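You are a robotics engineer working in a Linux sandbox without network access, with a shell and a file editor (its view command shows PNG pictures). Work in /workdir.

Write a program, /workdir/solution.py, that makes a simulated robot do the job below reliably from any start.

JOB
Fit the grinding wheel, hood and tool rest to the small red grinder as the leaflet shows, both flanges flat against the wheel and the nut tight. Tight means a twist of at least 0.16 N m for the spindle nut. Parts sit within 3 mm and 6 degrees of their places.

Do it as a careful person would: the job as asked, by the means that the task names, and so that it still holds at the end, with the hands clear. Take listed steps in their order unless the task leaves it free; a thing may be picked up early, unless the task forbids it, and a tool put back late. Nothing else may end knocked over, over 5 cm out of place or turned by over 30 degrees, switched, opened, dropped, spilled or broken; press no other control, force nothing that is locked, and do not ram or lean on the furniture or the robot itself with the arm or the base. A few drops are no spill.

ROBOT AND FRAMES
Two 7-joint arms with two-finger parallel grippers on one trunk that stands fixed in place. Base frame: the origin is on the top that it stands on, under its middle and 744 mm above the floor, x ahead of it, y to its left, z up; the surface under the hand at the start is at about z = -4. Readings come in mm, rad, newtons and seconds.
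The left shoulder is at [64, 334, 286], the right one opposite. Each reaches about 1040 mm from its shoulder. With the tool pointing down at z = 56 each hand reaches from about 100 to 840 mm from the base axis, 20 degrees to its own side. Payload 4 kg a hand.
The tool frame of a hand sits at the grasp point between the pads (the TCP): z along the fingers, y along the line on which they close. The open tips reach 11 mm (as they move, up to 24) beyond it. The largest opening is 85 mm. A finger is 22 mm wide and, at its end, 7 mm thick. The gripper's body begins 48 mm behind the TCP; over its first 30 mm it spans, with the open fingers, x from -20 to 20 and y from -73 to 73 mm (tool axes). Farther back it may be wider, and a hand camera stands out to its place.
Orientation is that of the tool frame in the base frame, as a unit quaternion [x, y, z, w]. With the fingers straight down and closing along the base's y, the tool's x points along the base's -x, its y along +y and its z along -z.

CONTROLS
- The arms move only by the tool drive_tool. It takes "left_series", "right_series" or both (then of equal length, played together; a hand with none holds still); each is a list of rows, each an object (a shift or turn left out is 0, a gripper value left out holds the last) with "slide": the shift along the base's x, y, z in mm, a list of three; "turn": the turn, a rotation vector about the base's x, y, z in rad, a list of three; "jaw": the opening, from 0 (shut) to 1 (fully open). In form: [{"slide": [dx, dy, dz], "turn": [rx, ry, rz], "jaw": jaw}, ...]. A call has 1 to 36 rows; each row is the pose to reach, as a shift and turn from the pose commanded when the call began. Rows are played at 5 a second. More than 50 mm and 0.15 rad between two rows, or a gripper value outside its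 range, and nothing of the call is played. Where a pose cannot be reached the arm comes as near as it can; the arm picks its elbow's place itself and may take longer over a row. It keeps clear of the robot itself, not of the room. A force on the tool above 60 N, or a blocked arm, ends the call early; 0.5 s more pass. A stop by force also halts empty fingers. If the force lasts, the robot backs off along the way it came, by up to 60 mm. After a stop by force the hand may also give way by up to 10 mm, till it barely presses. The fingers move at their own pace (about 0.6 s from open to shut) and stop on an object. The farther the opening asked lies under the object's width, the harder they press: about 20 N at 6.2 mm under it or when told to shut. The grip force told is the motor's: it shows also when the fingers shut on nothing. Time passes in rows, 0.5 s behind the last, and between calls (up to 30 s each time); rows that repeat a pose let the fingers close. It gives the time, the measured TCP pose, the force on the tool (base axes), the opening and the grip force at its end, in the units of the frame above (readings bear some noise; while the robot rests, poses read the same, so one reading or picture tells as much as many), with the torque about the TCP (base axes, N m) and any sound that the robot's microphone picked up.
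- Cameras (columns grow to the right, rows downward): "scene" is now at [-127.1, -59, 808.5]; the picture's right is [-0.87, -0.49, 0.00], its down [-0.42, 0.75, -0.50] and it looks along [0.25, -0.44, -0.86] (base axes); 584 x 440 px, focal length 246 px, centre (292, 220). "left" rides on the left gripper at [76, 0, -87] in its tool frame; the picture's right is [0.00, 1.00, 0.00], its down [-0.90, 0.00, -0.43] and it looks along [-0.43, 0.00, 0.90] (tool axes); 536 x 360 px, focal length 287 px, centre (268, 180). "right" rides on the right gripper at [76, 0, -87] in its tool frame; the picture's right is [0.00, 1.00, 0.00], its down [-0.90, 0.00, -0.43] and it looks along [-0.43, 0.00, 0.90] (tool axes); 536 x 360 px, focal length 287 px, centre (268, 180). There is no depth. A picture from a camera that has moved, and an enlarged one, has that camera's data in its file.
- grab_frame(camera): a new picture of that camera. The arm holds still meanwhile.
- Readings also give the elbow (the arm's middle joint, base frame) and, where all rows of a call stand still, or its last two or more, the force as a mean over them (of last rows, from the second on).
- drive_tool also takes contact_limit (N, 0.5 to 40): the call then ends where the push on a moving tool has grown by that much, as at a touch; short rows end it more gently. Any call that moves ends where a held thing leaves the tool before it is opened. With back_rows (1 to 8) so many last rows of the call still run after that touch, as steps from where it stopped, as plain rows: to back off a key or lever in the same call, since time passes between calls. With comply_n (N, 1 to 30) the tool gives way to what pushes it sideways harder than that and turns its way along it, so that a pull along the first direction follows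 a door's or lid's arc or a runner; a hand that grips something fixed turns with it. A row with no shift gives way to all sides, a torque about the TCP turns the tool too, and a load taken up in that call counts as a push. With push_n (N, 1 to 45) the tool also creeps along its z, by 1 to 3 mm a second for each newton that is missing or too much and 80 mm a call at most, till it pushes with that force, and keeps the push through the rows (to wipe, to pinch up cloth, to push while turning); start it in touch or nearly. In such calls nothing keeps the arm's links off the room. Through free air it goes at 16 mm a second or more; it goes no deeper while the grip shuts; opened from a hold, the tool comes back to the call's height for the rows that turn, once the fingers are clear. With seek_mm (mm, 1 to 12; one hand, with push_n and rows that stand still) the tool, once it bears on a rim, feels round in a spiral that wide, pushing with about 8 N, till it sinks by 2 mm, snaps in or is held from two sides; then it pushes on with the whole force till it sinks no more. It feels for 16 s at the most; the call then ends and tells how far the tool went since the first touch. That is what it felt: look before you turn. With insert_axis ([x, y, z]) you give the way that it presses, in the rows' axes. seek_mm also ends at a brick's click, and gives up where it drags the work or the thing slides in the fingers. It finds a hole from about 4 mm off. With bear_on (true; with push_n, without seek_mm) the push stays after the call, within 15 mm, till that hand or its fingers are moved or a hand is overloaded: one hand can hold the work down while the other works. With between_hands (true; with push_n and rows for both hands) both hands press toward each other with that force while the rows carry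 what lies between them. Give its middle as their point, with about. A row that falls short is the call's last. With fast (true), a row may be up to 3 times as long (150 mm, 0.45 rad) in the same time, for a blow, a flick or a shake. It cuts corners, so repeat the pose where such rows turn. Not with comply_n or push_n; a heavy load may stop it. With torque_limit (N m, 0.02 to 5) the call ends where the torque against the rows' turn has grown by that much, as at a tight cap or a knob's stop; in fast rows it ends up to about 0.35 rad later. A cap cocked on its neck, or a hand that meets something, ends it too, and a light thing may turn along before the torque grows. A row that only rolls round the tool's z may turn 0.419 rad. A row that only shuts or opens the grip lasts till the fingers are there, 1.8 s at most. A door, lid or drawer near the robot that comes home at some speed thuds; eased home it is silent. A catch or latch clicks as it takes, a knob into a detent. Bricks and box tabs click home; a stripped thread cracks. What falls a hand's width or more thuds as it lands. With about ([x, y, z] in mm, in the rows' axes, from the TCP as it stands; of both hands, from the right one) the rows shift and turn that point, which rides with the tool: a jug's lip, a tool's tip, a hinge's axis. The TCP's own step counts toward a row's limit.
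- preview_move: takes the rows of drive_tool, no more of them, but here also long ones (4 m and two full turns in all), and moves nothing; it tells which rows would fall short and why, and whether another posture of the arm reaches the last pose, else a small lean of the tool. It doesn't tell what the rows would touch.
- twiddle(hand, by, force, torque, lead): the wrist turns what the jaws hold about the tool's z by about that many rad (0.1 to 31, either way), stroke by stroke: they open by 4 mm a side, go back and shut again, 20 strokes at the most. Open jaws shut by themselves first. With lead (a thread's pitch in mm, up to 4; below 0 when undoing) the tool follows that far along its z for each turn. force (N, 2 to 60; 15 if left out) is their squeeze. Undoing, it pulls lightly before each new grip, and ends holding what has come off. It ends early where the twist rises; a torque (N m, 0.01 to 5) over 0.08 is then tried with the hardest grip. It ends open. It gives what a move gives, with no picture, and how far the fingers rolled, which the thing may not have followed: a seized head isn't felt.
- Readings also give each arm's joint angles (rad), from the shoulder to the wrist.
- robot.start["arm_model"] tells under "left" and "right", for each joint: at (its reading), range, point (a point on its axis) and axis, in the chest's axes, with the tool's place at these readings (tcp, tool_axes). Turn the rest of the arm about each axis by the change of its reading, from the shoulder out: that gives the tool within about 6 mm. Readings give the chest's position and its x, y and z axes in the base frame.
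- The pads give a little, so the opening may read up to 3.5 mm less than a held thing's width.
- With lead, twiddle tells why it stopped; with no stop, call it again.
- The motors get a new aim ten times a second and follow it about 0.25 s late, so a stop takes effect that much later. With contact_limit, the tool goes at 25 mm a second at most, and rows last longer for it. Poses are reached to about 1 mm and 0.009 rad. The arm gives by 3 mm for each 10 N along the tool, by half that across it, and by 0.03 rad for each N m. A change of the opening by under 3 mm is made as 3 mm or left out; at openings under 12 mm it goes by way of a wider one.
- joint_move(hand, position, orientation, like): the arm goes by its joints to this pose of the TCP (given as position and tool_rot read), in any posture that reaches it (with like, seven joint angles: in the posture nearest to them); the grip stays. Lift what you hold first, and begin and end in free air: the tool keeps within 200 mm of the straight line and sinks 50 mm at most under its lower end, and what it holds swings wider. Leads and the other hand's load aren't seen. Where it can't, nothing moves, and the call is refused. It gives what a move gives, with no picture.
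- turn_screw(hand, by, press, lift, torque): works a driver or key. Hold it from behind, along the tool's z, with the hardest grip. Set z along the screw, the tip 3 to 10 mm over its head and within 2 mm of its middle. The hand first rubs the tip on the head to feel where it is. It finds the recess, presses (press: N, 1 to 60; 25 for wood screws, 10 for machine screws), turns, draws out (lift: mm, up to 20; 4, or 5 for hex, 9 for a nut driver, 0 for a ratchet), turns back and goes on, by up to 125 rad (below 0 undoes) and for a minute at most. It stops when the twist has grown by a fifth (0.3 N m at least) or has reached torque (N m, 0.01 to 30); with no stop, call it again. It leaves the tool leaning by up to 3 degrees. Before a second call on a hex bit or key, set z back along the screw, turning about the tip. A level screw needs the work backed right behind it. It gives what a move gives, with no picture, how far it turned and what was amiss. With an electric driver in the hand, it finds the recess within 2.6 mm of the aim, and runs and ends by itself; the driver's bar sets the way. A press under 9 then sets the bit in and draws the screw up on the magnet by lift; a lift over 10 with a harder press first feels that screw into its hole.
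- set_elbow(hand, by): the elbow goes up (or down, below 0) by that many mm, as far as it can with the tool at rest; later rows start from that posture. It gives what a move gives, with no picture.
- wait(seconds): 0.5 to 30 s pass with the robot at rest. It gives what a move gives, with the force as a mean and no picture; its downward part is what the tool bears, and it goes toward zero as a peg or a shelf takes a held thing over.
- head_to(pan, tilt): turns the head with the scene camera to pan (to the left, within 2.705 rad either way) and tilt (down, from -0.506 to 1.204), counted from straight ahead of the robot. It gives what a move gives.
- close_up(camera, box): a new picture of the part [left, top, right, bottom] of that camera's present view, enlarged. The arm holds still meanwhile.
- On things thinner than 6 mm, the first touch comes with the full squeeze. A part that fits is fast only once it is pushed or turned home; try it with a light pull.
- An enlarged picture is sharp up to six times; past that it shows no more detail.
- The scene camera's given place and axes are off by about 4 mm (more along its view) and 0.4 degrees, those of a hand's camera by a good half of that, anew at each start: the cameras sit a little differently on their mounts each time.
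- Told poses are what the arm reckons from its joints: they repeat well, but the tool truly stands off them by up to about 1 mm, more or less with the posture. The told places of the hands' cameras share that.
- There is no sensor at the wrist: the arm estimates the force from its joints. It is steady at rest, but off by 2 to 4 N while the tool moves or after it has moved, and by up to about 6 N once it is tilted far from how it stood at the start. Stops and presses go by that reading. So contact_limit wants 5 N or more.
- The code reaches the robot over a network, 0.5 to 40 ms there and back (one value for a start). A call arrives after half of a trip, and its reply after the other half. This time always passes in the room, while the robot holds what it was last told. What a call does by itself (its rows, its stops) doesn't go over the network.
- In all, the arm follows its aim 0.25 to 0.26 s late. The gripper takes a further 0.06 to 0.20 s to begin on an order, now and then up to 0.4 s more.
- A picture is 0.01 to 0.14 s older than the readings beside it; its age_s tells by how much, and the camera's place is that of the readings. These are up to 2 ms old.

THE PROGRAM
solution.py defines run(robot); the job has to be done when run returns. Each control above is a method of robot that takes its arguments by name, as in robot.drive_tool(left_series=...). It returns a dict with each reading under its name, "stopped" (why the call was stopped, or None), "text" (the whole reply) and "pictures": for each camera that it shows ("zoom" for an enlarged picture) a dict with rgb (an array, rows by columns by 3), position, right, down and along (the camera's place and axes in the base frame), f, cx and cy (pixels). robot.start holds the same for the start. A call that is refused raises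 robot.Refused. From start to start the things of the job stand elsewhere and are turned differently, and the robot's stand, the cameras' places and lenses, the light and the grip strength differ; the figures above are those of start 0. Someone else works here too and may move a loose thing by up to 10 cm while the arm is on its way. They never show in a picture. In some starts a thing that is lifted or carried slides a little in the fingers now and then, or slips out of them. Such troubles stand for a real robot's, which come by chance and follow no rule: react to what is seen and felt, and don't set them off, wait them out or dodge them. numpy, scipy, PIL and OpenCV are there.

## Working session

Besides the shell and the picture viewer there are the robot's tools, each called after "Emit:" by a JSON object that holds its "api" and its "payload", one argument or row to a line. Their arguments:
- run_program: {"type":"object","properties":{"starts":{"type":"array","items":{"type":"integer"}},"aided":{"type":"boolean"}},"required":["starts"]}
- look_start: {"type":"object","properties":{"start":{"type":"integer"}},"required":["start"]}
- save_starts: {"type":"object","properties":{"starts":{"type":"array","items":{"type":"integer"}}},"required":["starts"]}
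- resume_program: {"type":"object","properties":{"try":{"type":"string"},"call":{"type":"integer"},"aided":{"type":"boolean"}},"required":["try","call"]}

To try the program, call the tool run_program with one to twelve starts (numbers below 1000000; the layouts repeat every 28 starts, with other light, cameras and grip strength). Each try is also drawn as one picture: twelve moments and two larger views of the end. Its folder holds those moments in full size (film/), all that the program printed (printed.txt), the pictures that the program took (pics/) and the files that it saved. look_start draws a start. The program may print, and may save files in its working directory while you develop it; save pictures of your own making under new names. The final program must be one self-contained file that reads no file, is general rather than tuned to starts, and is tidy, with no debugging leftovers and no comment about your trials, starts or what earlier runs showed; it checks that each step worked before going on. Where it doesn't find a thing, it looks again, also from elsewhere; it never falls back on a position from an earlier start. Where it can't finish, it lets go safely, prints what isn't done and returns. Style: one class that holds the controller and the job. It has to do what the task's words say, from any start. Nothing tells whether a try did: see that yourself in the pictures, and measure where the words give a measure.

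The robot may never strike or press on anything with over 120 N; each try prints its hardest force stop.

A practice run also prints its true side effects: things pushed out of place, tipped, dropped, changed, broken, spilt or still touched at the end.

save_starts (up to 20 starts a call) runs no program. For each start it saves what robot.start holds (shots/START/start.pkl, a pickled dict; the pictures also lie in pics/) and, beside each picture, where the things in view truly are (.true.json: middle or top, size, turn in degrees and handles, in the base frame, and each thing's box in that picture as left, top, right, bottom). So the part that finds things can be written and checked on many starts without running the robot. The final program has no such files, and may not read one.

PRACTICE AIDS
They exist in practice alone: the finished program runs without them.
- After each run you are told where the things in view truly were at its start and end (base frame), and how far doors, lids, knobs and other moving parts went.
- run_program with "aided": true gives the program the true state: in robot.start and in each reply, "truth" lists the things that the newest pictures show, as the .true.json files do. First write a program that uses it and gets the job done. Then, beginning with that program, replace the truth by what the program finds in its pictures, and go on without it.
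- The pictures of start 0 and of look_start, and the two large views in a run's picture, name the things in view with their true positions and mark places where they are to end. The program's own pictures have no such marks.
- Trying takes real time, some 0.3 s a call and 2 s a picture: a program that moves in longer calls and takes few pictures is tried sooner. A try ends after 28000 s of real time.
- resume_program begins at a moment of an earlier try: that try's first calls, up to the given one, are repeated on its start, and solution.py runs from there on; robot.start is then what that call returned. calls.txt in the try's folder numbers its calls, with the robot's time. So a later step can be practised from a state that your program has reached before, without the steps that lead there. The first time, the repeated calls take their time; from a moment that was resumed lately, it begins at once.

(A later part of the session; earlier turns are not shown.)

Emit:
{"api": "run_program", "payload": {
  "starts": [287,288,289,290,291,292,293,294,295,296,297,298]
}}

```text
start 287: the program ran to its end; ended at 734 s after 510 calls; force stops 0; side effects: none; picture: runs/087_start287/film.png
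truly, at the start (base frame, mm): spacer collar middle [186.0, 3.0, 20.0], turned 18.0 degrees; wheel flange middle [198.0, -36.0, 32.0], turned -162.0 degrees; reducing bush middle [212.0, -79.0, 18.0], turned 18.0 degrees; grinding wheel middle [256.0, -216.0, 69.0], turned 18.0 degrees; wheel flange middle [227.0, -127.0, 32.0], turned 18.0 degrees; tool rest middle [242.0, 381.0, 28.0], turned -167.0 degrees; wheel hood middle [305.0, 496.0, 68.0], turned -71.0 degrees; spindle nut middle [240.0, -166.0, 25.0], turned 18.0 degrees; leaflet middle [518.0, 66.0, 134.0], turned -87.0 degrees; wheel rack middle [222.0, -111.0, 15.0], turned -72.0 degrees; peg holder middle [378.0, 466.0, 16.0], turned -71.0 degrees; burnt clutch shoe middle [341.0, 633.0, 9.0], turned -83.0 degrees; burnt clutch shoe middle [341.0, 708.0, 9.0], turned -90.0 degrees
truly, at the end (base frame, mm): spacer collar middle [241.0, 119.0, 95.0], turned 0.0 degrees; grinding wheel middle [241.0, 96.0, 94.0], turned 0.0 degrees; wheel flange middle [241.0, 83.0, 95.0], turned 0.0 degrees; tool rest middle [163.0, 95.0, 71.0], turned -90.0 degrees; wheel hood middle [261.0, 96.0, 102.0], turned -90.0 degrees; spindle nut middle [241.0, 72.0, 95.0], turned 0.0 degrees; leaflet middle [518.0, 66.0, 134.0], turned -87.0 degrees; wheel rack middle [222.0, -111.0, 15.0], turned -72.0 degrees

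start 288: the program ran to its end; ended at 841 s after 569 calls; force stops 0; side effects: none; picture: runs/087_start288/film.png
truly, at the start (base frame, mm): wheel flange middle [264.0, -210.0, 24.0], turned 160.0 degrees; grinding wheel middle [199.0, -390.0, 61.0], turned -20.0 degrees; wheel flange middle [231.0, -301.0, 24.0], turned -20.0 degrees; tool rest middle [282.0, 304.0, 30.0], turned 147.0 degrees; wheel hood middle [256.0, 396.0, 61.0], turned -131.0 degrees; spindle nut middle [217.0, -340.0, 17.0], turned -20.0 degrees; leaflet middle [520.0, 21.0, 121.0], turned -87.0 degrees; wheel rack middle [237.0, -285.0, 7.0], turned -110.0 degrees; peg holder middle [267.0, 317.0, 8.0], turned -131.0 degrees
truly, at the end (base frame, mm): spacer collar middle [219.0, 28.0, 88.0], turned -5.0 degrees; grinding wheel middle [216.0, 4.0, 87.0], turned -5.0 degrees; wheel flange middle [215.0, -8.0, 88.0], turned -5.0 degrees; tool rest middle [137.0, 11.0, 64.0], turned -95.0 degrees; wheel hood middle [236.0, 3.0, 95.0], turned -95.0 degrees; spindle nut middle [214.0, -20.0, 88.0], turned -5.0 degrees; leaflet middle [520.0, 21.0, 121.0], turned -87.0 degrees; wheel rack middle [237.0, -285.0, 7.0], turned -110.0 degrees; peg holder middle [267.0, 317.0, 8.0], turned -131.0 degrees

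start 289: the program ran to its end; ended at 923 s after 665 calls; force stops 0; side effects: none; picture: runs/087_start289/film.png
truly, at the start (base frame, mm): wheel flange middle [189.0, -35.0, 27.0], turned 152.0 degrees; grinding wheel middle [103.0, -200.0, 63.0], turned -28.0 degrees; wheel flange middle [145.0, -119.0, 27.0], turned -28.0 degrees; tool rest middle [566.0, 298.0, 23.0], turned 112.0 degrees; wheel hood middle [499.0, 482.0, 63.0], turned -159.0 degrees; spindle nut middle [127.0, -154.0, 20.0], turned -28.0 degrees; leaflet middle [547.0, 23.0, 118.0], turned -122.0 degrees; wheel rack middle [153.0, -104.0, 10.0], turned -118.0 degrees; peg holder middle [471.0, 409.0, 11.0], turned -159.0 degrees
truly, at the end (base frame, mm): spacer collar middle [292.0, 135.0, 89.0], turned -41.0 degrees; grinding wheel middle [277.0, 117.0, 88.0], turned -41.0 degrees; wheel flange middle [269.0, 108.0, 89.0], turned -41.0 degrees; tool rest middle [219.0, 167.0, 65.0], turned -131.0 degrees; wheel hood middle [292.0, 104.0, 96.0], turned -131.0 degrees; spindle nut middle [261.0, 99.0, 90.0], turned -41.0 degrees; leaflet middle [547.0, 23.0, 118.0], turned -122.0 degrees; wheel rack middle [153.0, -104.0, 10.0], turned -118.0 degrees

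start 290: the program ran to its end; ended at 1188 s after 767 calls; force stops 0; side effects: none; picture: runs/087_start290/film.png
truly, at the start (base frame, mm): spacer collar middle [311.0, -619.0, 19.0], turned -31.0 degrees; wheel flange middle [290.0, -654.0, 31.0], turned 149.0 degrees; reducing bush middle [267.0, -693.0, 17.0], turned -31.0 degrees; grinding wheel middle [195.0, -816.0, 67.0], turned -31.0 degrees; wheel flange middle [242.0, -736.0, 31.0], turned -31.0 degrees; tool rest middle [188.0, -97.0, 36.0], turned -151.0 degrees; wheel hood middle [180.0, -33.0, 67.0], turned -109.0 degrees; spindle nut middle [221.0, -771.0, 24.0], turned -31.0 degrees; burnt clutch shoe middle [363.0, 90.0, 8.0], turned -87.0 degrees; peg holder middle [218.0, -102.0, 15.0], turned -109.0 degrees
truly, at the end (base frame, mm): spacer collar middle [226.0, -415.0, 94.0], turned -5.0 degrees; wheel flange middle [225.0, -426.0, 94.0], turned 175.0 degrees; grinding wheel middle [224.0, -439.0, 93.0], turned -5.0 degrees; tool rest middle [147.0, -433.0, 70.0], turned -95.0 degrees; wheel hood middle [244.0, -440.0, 100.0], turned -94.0 degrees; spindle nut middle [223.0, -462.0, 94.0], turned -4.0 degrees; leaflet middle [496.0, -389.0, 121.0], turned -95.0 degrees; wheel rack middle [250.0, -722.0, 14.0], turned -121.0 degrees; peg holder middle [218.0, -102.0, 15.0], turned -109.0 degrees
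the collar has slipped
the outer flange has slipped
the outer flange has slipped
the nut has slipped
the nut has slipped
the tool rest has slipped

start 291: the program ran to its end; ended at 773 s after 535 calls; force stops 0; side effects: none; picture: runs/087_start291/film.png
truly, at the start (base frame, mm): spacer collar middle [236.0, -33.0, 12.0], turned -9.0 degrees; wheel flange middle [230.0, -74.0, 24.0], turned 171.0 degrees; grinding wheel middle [201.0, -262.0, 61.0], turned -9.0 degrees; wheel flange middle [215.0, -169.0, 24.0], turned -9.0 degrees; tool rest middle [326.0, 397.0, 20.0], turned -29.0 degrees; wheel hood middle [184.0, 452.0, 61.0], turned -125.0 degrees; spindle nut middle [209.0, -209.0, 18.0], turned -9.0 degrees; leaflet middle [539.0, 83.0, 129.0], turned -93.0 degrees; wheel rack middle [218.0, -152.0, 7.0], turned -99.0 degrees; peg holder middle [202.0, 375.0, 8.0], turned -125.0 degrees
truly, at the end (base frame, mm): spacer collar middle [261.0, 65.0, 88.0], turned -4.0 degrees; grinding wheel middle [259.0, 41.0, 87.0], turned -4.0 degrees; wheel flange middle [258.0, 28.0, 88.0], turned -4.0 degrees; tool rest middle [180.0, 47.0, 64.0], turned -90.0 degrees; wheel hood middle [279.0, 40.0, 95.0], turned -94.0 degrees; spindle nut middle [257.0, 17.0, 88.0], turned -4.0 degrees; leaflet middle [539.0, 83.0, 129.0], turned -93.0 degrees; wheel rack middle [218.0, -152.0, 7.0], turned -99.0 degrees

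start 292: the program ran to its end; ended at 884 s after 574 calls; force stops 0; side effects: none; picture: runs/087_start292/film.png
truly, at the start (base frame, mm): spacer collar middle [265.0, 46.0, 20.0], turned -24.0 degrees; wheel flange middle [248.0, 9.0, 32.0], turned 156.0 degrees; reducing bush middle [230.0, -32.0, 19.0], turned -24.0 degrees; grinding wheel middle [170.0, -163.0, 69.0], turned -24.0 degrees; wheel flange middle [209.0, -78.0, 32.0], turned -24.0 degrees; tool rest middle [313.0, 488.0, 38.0], turned -124.0 degrees; wheel hood middle [190.0, 509.0, 69.0], turned -51.0 degrees; spindle nut middle [192.0, -115.0, 25.0], turned -24.0 degrees; leaflet middle [498.0, 151.0, 130.0], turned -93.0 degrees; wheel rack middle [216.0, -63.0, 15.0], turned -114.0 degrees; peg holder middle [269.0, 505.0, 16.0], turned -51.0 degrees; burnt clutch shoe middle [291.0, 682.0, 10.0], turned -82.0 degrees
truly, at the end (base frame, mm): spacer collar middle [199.0, 167.0, 95.0], turned 1.0 degrees; grinding wheel middle [200.0, 143.0, 94.0], turned 2.0 degrees; wheel flange middle [200.0, 130.0, 95.0], turned 2.0 degrees; tool rest middle [122.0, 141.0, 71.0], turned -89.0 degrees; wheel hood middle [220.0, 143.0, 102.0], turned -89.0 degrees; spindle nut middle [201.0, 119.0, 96.0], turned 1.0 degrees; leaflet middle [498.0, 151.0, 130.0], turned -93.0 degrees; wheel rack middle [216.0, -63.0, 15.0], turned -114.0 degrees
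the tool rest has slipped

start 293: the program ran to its end; ended at 1055 s after 675 calls; force stops 0; side effects: none; picture: runs/087_start293/film.png
truly, at the start (base frame, mm): spacer collar middle [191.0, -4.0, 15.0], turned 11.0 degrees; wheel flange middle [199.0, -44.0, 27.0], turned -169.0 degrees; reducing bush middle [208.0, -89.0, 13.0], turned 11.0 degrees; grinding wheel middle [237.0, -232.0, 64.0], turned 11.0 degrees; wheel flange middle [218.0, -139.0, 27.0], turned 11.0 degrees; tool rest middle [377.0, 493.0, 23.0], turned -101.0 degrees; wheel hood middle [149.0, 570.0, 64.0], turned -95.0 degrees; spindle nut middle [226.0, -180.0, 20.0], turned 11.0 degrees; leaflet middle [541.0, 115.0, 123.0], turned -90.0 degrees; wheel rack middle [215.0, -122.0, 10.0], turned -79.0 degrees
truly, at the end (base frame, mm): spacer collar middle [244.0, 156.0, 91.0], turned 6.0 degrees; grinding wheel middle [247.0, 132.0, 90.0], turned 6.0 degrees; wheel flange middle [248.0, 119.0, 91.0], turned -174.0 degrees; tool rest middle [168.0, 123.0, 66.0], turned -84.0 degrees; wheel hood middle [267.0, 134.0, 98.0], turned -84.0 degrees; spindle nut middle [250.0, 107.0, 91.0], turned 6.0 degrees; leaflet middle [541.0, 115.0, 123.0], turned -90.0 degrees; wheel rack middle [215.0, -122.0, 10.0], turned -79.0 degrees
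the outer flange has slipped
the outer flange has slipped
the outer flange has slipped
the outer flange has slipped
the outer flange has slipped

start 294: the program ran to its end; ended at 1245 s after 823 calls; force stops 0; side effects: none; picture: runs/087_start294/film.png
truly, at the start (base frame, mm): spacer collar middle [248.0, -303.0, 20.0], turned 15.0 degrees; wheel flange middle [259.0, -344.0, 32.0], turned -165.0 degrees; reducing bush middle [271.0, -389.0, 18.0], turned 15.0 degrees; grinding wheel middle [311.0, -533.0, 71.0], turned 15.0 degrees; wheel flange middle [285.0, -440.0, 32.0], turned 15.0 degrees; tool rest middle [342.0, 131.0, 28.0], turned 16.0 degrees; wheel hood middle [120.0, 192.0, 70.0], turned -67.0 degrees; spindle nut middle [296.0, -480.0, 25.0], turned 15.0 degrees; leaflet middle [510.0, -137.0, 139.0], turned -82.0 degrees; wheel rack middle [281.0, -423.0, 15.0], turned -75.0 degrees
truly, at the end (base frame, mm): spacer collar middle [212.0, -155.0, 98.0], turned 1.0 degrees; wheel flange middle [213.0, -167.0, 98.0], turned -179.0 degrees; grinding wheel middle [213.0, -180.0, 97.0], turned 1.0 degrees; tool rest middle [132.0, -181.0, 73.0], turned -89.0 degrees; wheel hood middle [234.0, -179.0, 105.0], turned -89.0 degrees; spindle nut middle [213.0, -204.0, 98.0], turned 1.0 degrees; leaflet middle [510.0, -137.0, 139.0], turned -82.0 degrees; wheel rack middle [281.0, -423.0, 15.0], turned -75.0 degrees
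the tool rest has slipped
the tool rest has slipped
the tool rest has slipped
the tool rest has slipped
the tool rest has slipped
the tool rest has slipped
the tool rest is not where it should be
the tool rest is not where it should be

start 295: the program ran to its end; ended at 1002 s after 624 calls; force stops 0; side effects: none; picture: runs/087_start295/film.png
truly, at the start (base frame, mm): wheel flange middle [91.0, -667.0, 25.0], turned 146.0 degrees; grinding wheel middle [-15.0, -824.0, 62.0], turned -34.0 degrees; wheel flange middle [37.0, -746.0, 25.0], turned -34.0 degrees; tool rest middle [397.0, -311.0, 21.0], turned -119.0 degrees; wheel hood middle [152.0, -121.0, 62.0], turned -84.0 degrees; spindle nut middle [14.0, -780.0, 19.0], turned -34.0 degrees; leaflet middle [466.0, -688.0, 128.0], turned -88.0 degrees; burnt clutch shoe middle [319.0, -36.0, 4.0], turned -87.0 degrees; burnt clutch shoe middle [325.0, 38.0, 10.0], turned -4.0 degrees
truly, at the end (base frame, mm): spacer collar middle [177.0, -540.0, 89.0], turned -5.0 degrees; grinding wheel middle [175.0, -564.0, 88.0], turned 175.0 degrees; wheel flange middle [174.0, -576.0, 89.0], turned -5.0 degrees; tool rest middle [97.0, -557.0, 65.0], turned -94.0 degrees; wheel hood middle [195.0, -565.0, 96.0], turned -94.0 degrees; spindle nut middle [173.0, -587.0, 89.0], turned -4.0 degrees; leaflet middle [466.0, -688.0, 128.0], turned -88.0 degrees; wheel rack middle [47.0, -732.0, 9.0], turned -124.0 degrees
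the wheel has slipped
the tool rest is not where it should be

start 296: the program ran to its end; ended at 784 s after 545 calls; force stops 0; side effects: none; picture: runs/087_start296/film.png
truly, at the start (base frame, mm): spacer collar middle [438.0, -104.0, 17.0], turned -28.0 degrees; wheel flange middle [419.0, -139.0, 29.0], turned 152.0 degrees; reducing bush middle [398.0, -178.0, 16.0], turned -28.0 degrees; grinding wheel middle [332.0, -302.0, 65.0], turned -28.0 degrees; wheel flange middle [375.0, -222.0, 29.0], turned -28.0 degrees; tool rest middle [338.0, 352.0, 34.0], turned -18.0 degrees; wheel hood middle [252.0, 396.0, 65.0], turned -87.0 degrees; spindle nut middle [356.0, -257.0, 22.0], turned -28.0 degrees; wheel rack middle [383.0, -207.0, 12.0], turned -118.0 degrees; leaflet middle [619.0, 64.0, 129.0], turned -84.0 degrees; peg holder middle [312.0, 348.0, 13.0], turned -87.0 degrees
truly, at the end (base frame, mm): spacer collar middle [300.0, 65.0, 91.0], turned 2.0 degrees; grinding wheel middle [301.0, 42.0, 90.0], turned 2.0 degrees; wheel flange middle [301.0, 29.0, 91.0], turned 2.0 degrees; tool rest middle [224.0, 39.0, 67.0], turned -88.0 degrees; wheel hood middle [320.0, 42.0, 98.0], turned -88.0 degrees; spindle nut middle [301.0, 19.0, 91.0], turned -178.0 degrees; leaflet middle [619.0, 64.0, 129.0], turned -84.0 degrees; wheel rack middle [383.0, -207.0, 12.0], turned -118.0 degrees; peg holder middle [312.0, 348.0, 13.0], turned -87.0 degrees

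start 297: the program ran to its end; ended at 900 s after 635 calls; force stops 0; side effects: none; picture: runs/087_start297/film.png
truly, at the start (base frame, mm): spacer collar middle [234.0, 40.0, 15.0], turned -32.0 degrees; wheel flange middle [211.0, 5.0, 27.0], turned 148.0 degrees; reducing bush middle [186.0, -34.0, 13.0], turned -32.0 degrees; grinding wheel middle [107.0, -159.0, 65.0], turned -32.0 degrees; wheel flange middle [158.0, -78.0, 27.0], turned -32.0 degrees; tool rest middle [518.0, 294.0, 23.0], turned -59.0 degrees; wheel hood middle [413.0, 545.0, 65.0], turned -117.0 degrees; spindle nut middle [136.0, -113.0, 20.0], turned -32.0 degrees; leaflet middle [457.0, -86.0, 131.0], turned -131.0 degrees; peg holder middle [442.0, 470.0, 11.0], turned -117.0 degrees; relined clutch shoe middle [575.0, 596.0, 4.0], turned -136.0 degrees; wheel rack middle [168.0, -63.0, 10.0], turned -122.0 degrees; relined clutch shoe middle [624.0, 652.0, 4.0], turned -127.0 degrees; burnt clutch shoe middle [682.0, 499.0, 4.0], turned 55.0 degrees; burnt clutch shoe middle [733.0, 557.0, 4.0], turned -132.0 degrees
truly, at the end (base frame, mm): spacer collar middle [263.0, 186.0, 92.0], turned -42.0 degrees; grinding wheel middle [247.0, 168.0, 91.0], turned -42.0 degrees; wheel flange middle [238.0, 158.0, 92.0], turned -42.0 degrees; tool rest middle [186.0, 221.0, 67.0], turned -132.0 degrees; wheel hood middle [261.0, 154.0, 99.0], turned -132.0 degrees; spindle nut middle [230.0, 149.0, 92.0], turned 138.0 degrees; leaflet middle [457.0, -86.0, 131.0], turned -131.0 degrees; wheel rack middle [167.0, -63.0, 10.0], turned -122.0 degrees

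start 298: the program ran to its end; ended at 824 s after 583 calls; force stops 0; side effects: none; picture: runs/087_start298/film.png
truly, at the start (base frame, mm): spacer collar middle [209.0, 54.0, 18.0], turned 3.0 degrees; wheel flange middle [211.0, 13.0, 30.0], turned -177.0 degrees; reducing bush middle [214.0, -33.0, 17.0], turned 3.0 degrees; grinding wheel middle [222.0, -178.0, 67.0], turned 3.0 degrees; wheel flange middle [217.0, -84.0, 30.0], turned 3.0 degrees; tool rest middle [328.0, 469.0, 26.0], turned -129.0 degrees; wheel hood middle [132.0, 542.0, 67.0], turned -104.0 degrees; spindle nut middle [219.0, -125.0, 23.0], turned 3.0 degrees; leaflet middle [493.0, 175.0, 131.0], turned -97.0 degrees; burnt clutch shoe middle [367.0, 656.0, 8.0], turned -87.0 degrees; peg holder middle [177.0, 476.0, 14.0], turned -104.0 degrees; burnt clutch shoe middle [373.0, 730.0, 14.0], turned -4.0 degrees
truly, at the end (base frame, mm): spacer collar middle [230.0, 150.0, 94.0], turned -5.0 degrees; grinding wheel middle [228.0, 126.0, 93.0], turned -5.0 degrees; wheel flange middle [227.0, 113.0, 94.0], turned -5.0 degrees; tool rest middle [149.0, 131.0, 70.0], turned -94.0 degrees; wheel hood middle [248.0, 125.0, 101.0], turned -94.0 degrees; spindle nut middle [226.0, 102.0, 95.0], turned -4.0 degrees; leaflet middle [493.0, 175.0, 131.0], turned -97.0 degrees; wheel rack middle [216.0, -67.0, 13.0], turned -87.0 degrees
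```

```bash
cd /workdir && cmp solution.py runs/087_start287/solution.py && echo same && python - <<'EOF'
import cv2,numpy as np
ims=[]
for s in range(287,299):
    import glob
    f=sorted(glob.glob(f'runs/087_start{s}/pics/*.png'),key=lambda p:int(p.split('/')[-1].split('_')[0]))
    f=[x for x in f if 'zoom' not in x][-1]
    p=cv2.imread(f); h,w=p.shape[:2]; p=cv2.resize(p[h//2-135:h//2+115,w//2-150:w//2+150],(420,350),interpolation=cv2.INTER_CUBIC)
    p=(255*(p/255.)**.75).astype(np.uint8); cv2.putText(p,str(s),(3,16),0,.6,(0,255,255),2); ims.append(p)
cv2.imwrite('tmp/ends.png',np.vstack([np.hstack(ims[i:i+4]) for i in (0,4,8)]))
EOF
grep -n "grab_frame\|close_up" runs/087_start293/calls.txt | awk -F'[: ]' '{printf "%s:%s ",$2,substr($5,1,1)}' | tail -c 500
```

```text
same
g 112:c 113:c 118:c 120:c 129:g 130:c 138:c 143:c 145:c 154:g 155:c 163:c 168:c 170:c 179:g 180:c 188:c 193:c 195:c 204:g 205:c 214:c 215:c 220:c 222:c 237:g 238:c 239:c 244:g 245:c 250:c 252:c 269:g 270:c 271:c 276:g 277:c 282:c 284:c 301:g 302:c 303:c 308:g 309:c 314:c 316:c 334:c 336:c 346:g 347:c 355:c 360:c 362:c 371:g 372:c 386:g 388:c 401:c 414:c 427:c 440:c 453:c 466:c 479:c 492:c 505:c 518:c 531:c 556:c 581:c 595:c 600:c 602:c 612:g 613:c 622:c 635:c 637:c 649:g 650:c 658:c 663:g 665:c 
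```

View /workdir/tmp/ends.png

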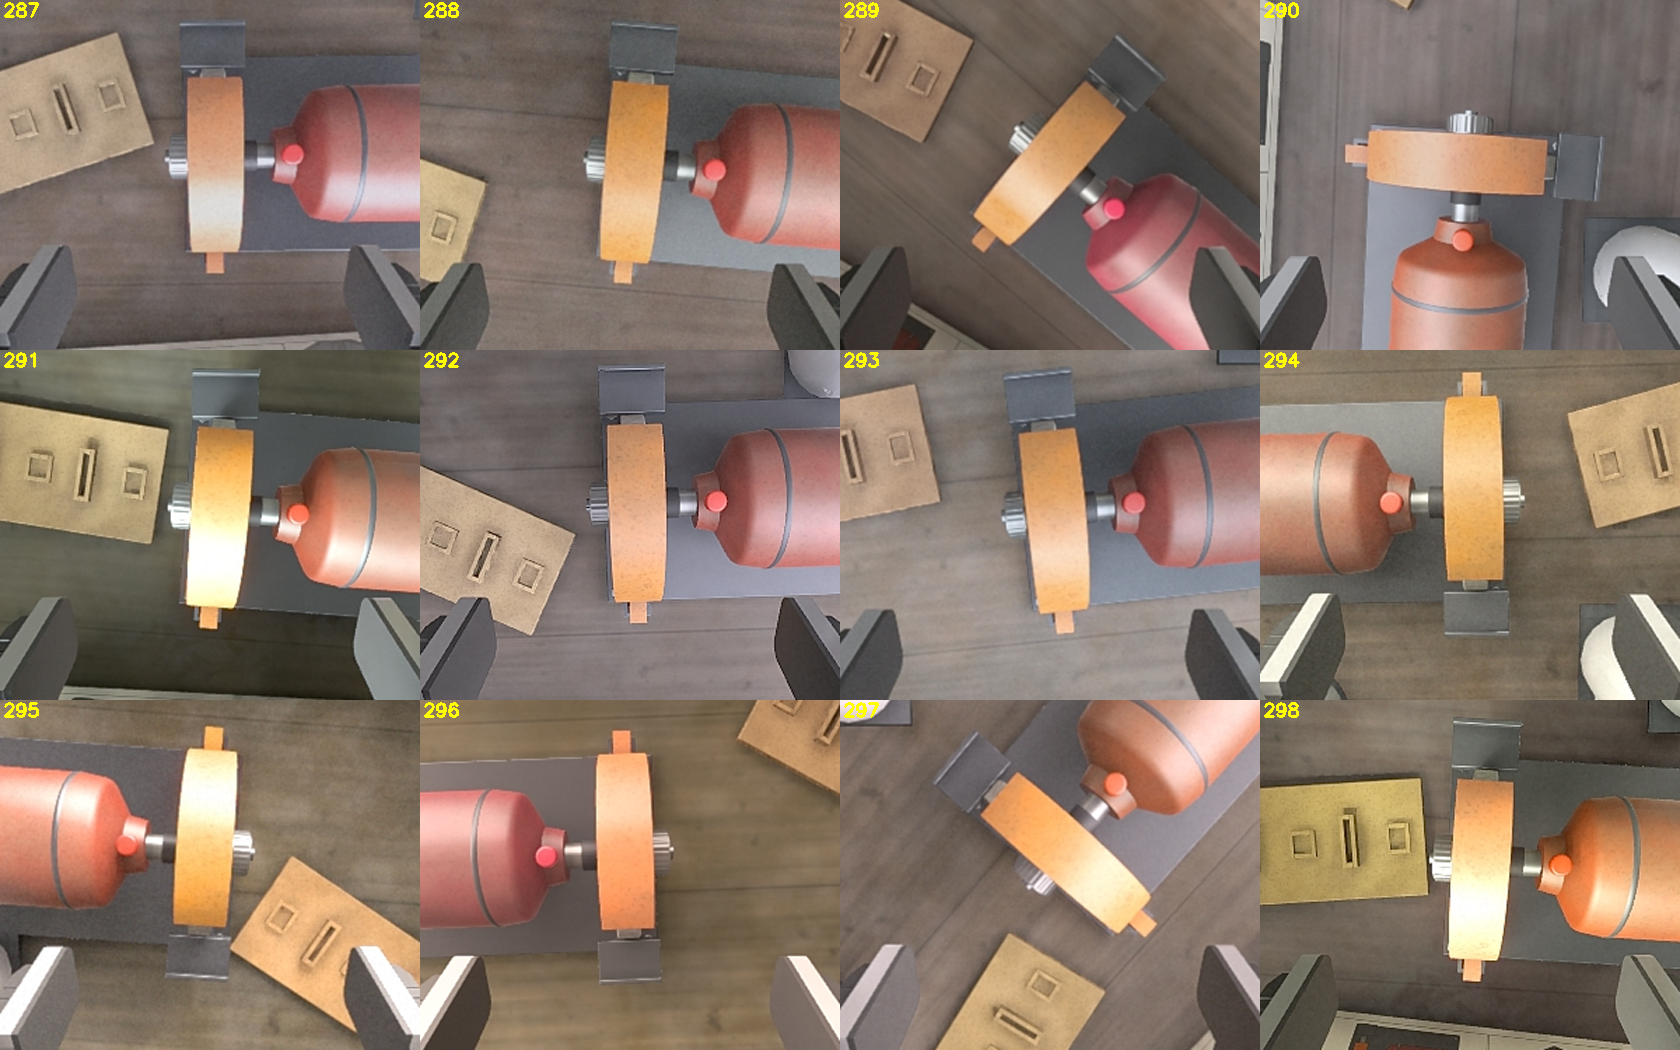

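```bash
cd /workdir && python - <<'EOF'
import cv2,numpy as np,glob
ims=[]
for s in range(287,299):
    d=f'runs/087_start{s}'
    calls=[(int(l.split()[0]),l.split()[-1]) for l in open(d+'/calls.txt') if 'grab_frame' in l or 'close_up' in l]
    f=sorted(glob.glob(d+'/pics/*.png'),key=lambda p:int(p.split('/')[-1].split('_')[0]))[-len(calls):]
    k=max(i for i in range(5,len(calls)) if all(calls[j][0]-calls[j-1][0]>=12 and calls[j][1]=='close_up' for j in range(i-4,i+1)))
    p=cv2.resize(cv2.imread(f[k]),(420,282)); p=(255*(p/255.)**.7).astype(np.uint8)
    cv2.putText(p,f'{s}:{calls[k][0]}',(3,16),0,.6,(0,255,255),2); ims.append(p)
cv2.imwrite('tmp/flanges.png',np.vstack([np.hstack(ims[i:i+4]) for i in (0,4,8)]))
EOF
cat runs/087_start*/printed.txt | sort | uniq -c; grep -l slipped runs/087_start*/printed.txt | wc -l
```

```text
      1 the collar has slipped
      2 the nut has slipped
      7 the outer flange has slipped
      8 the tool rest has slipped
      3 the tool rest is not where it should be
      1 the wheel has slipped
5
```

View /workdir/tmp/flanges.png

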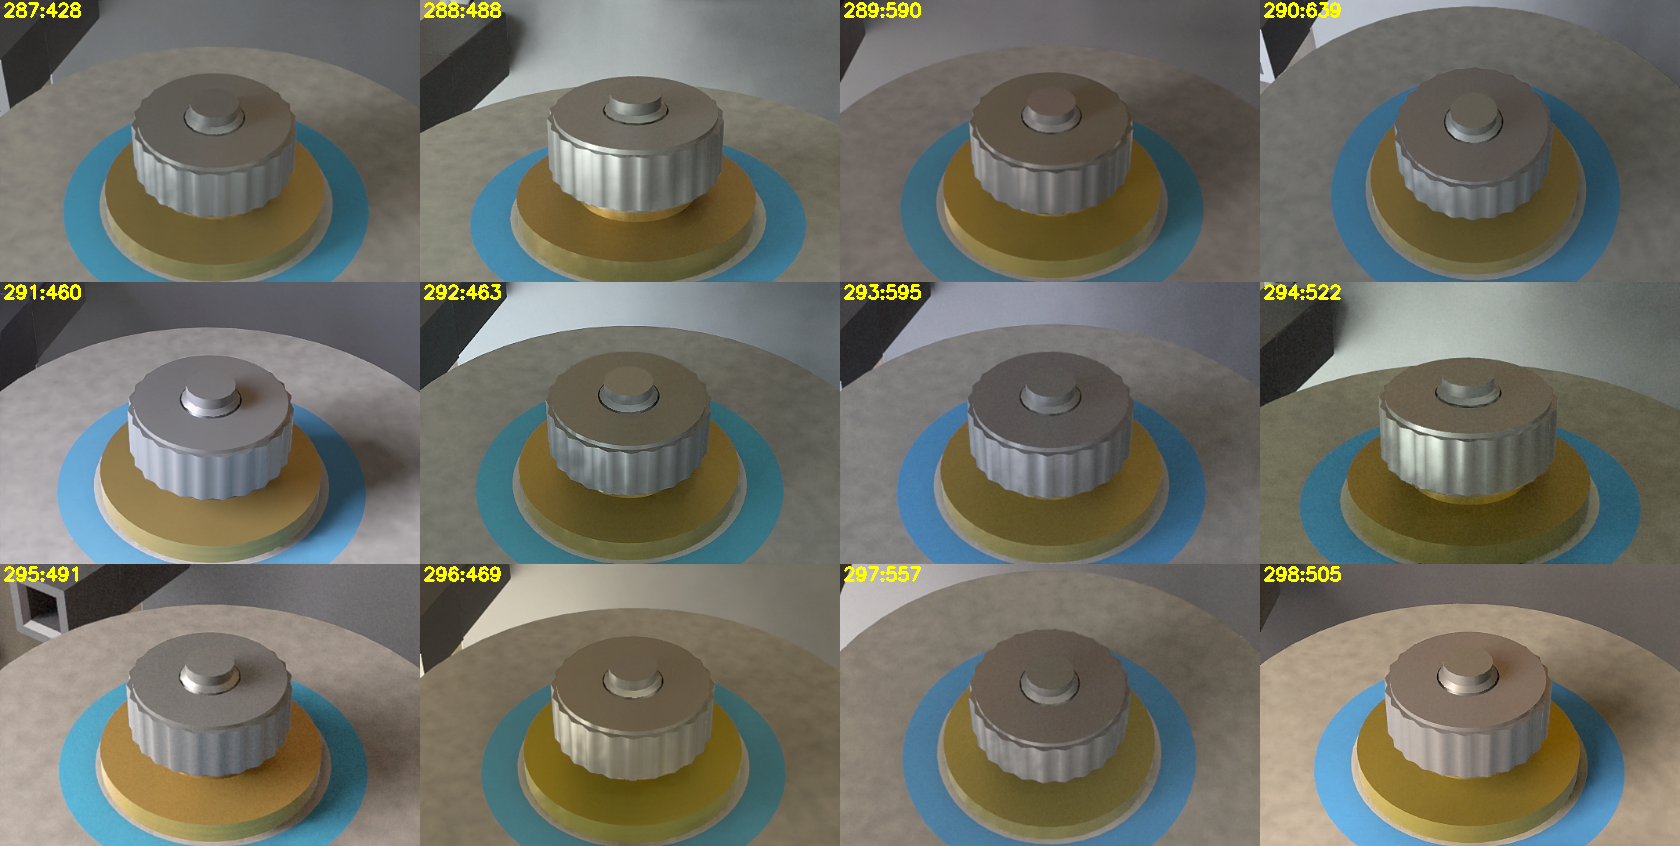

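```bash
cd /workdir && cmp solution.py runs/087_start298/solution.py && echo "identical to tested build"; python -m py_compile solution.py && echo compiles; grep -nE "truth|pickle|imwrite|dev hook|[^_]open\(|TODO" solution.py; grep -nE "^(import|from|class) " solution.py
```

```text
identical to tested build
compiles
7:import collections
8:import contextlib
9:import functools
10:import itertools
12:import cv2
13:import numpy as np
14:from scipy.spatial.transform import Rotation
843:class Trouble(Exception):
847:class Stuck(Trouble):
851:class Hopeless(Trouble):
858:class Fitter:
```

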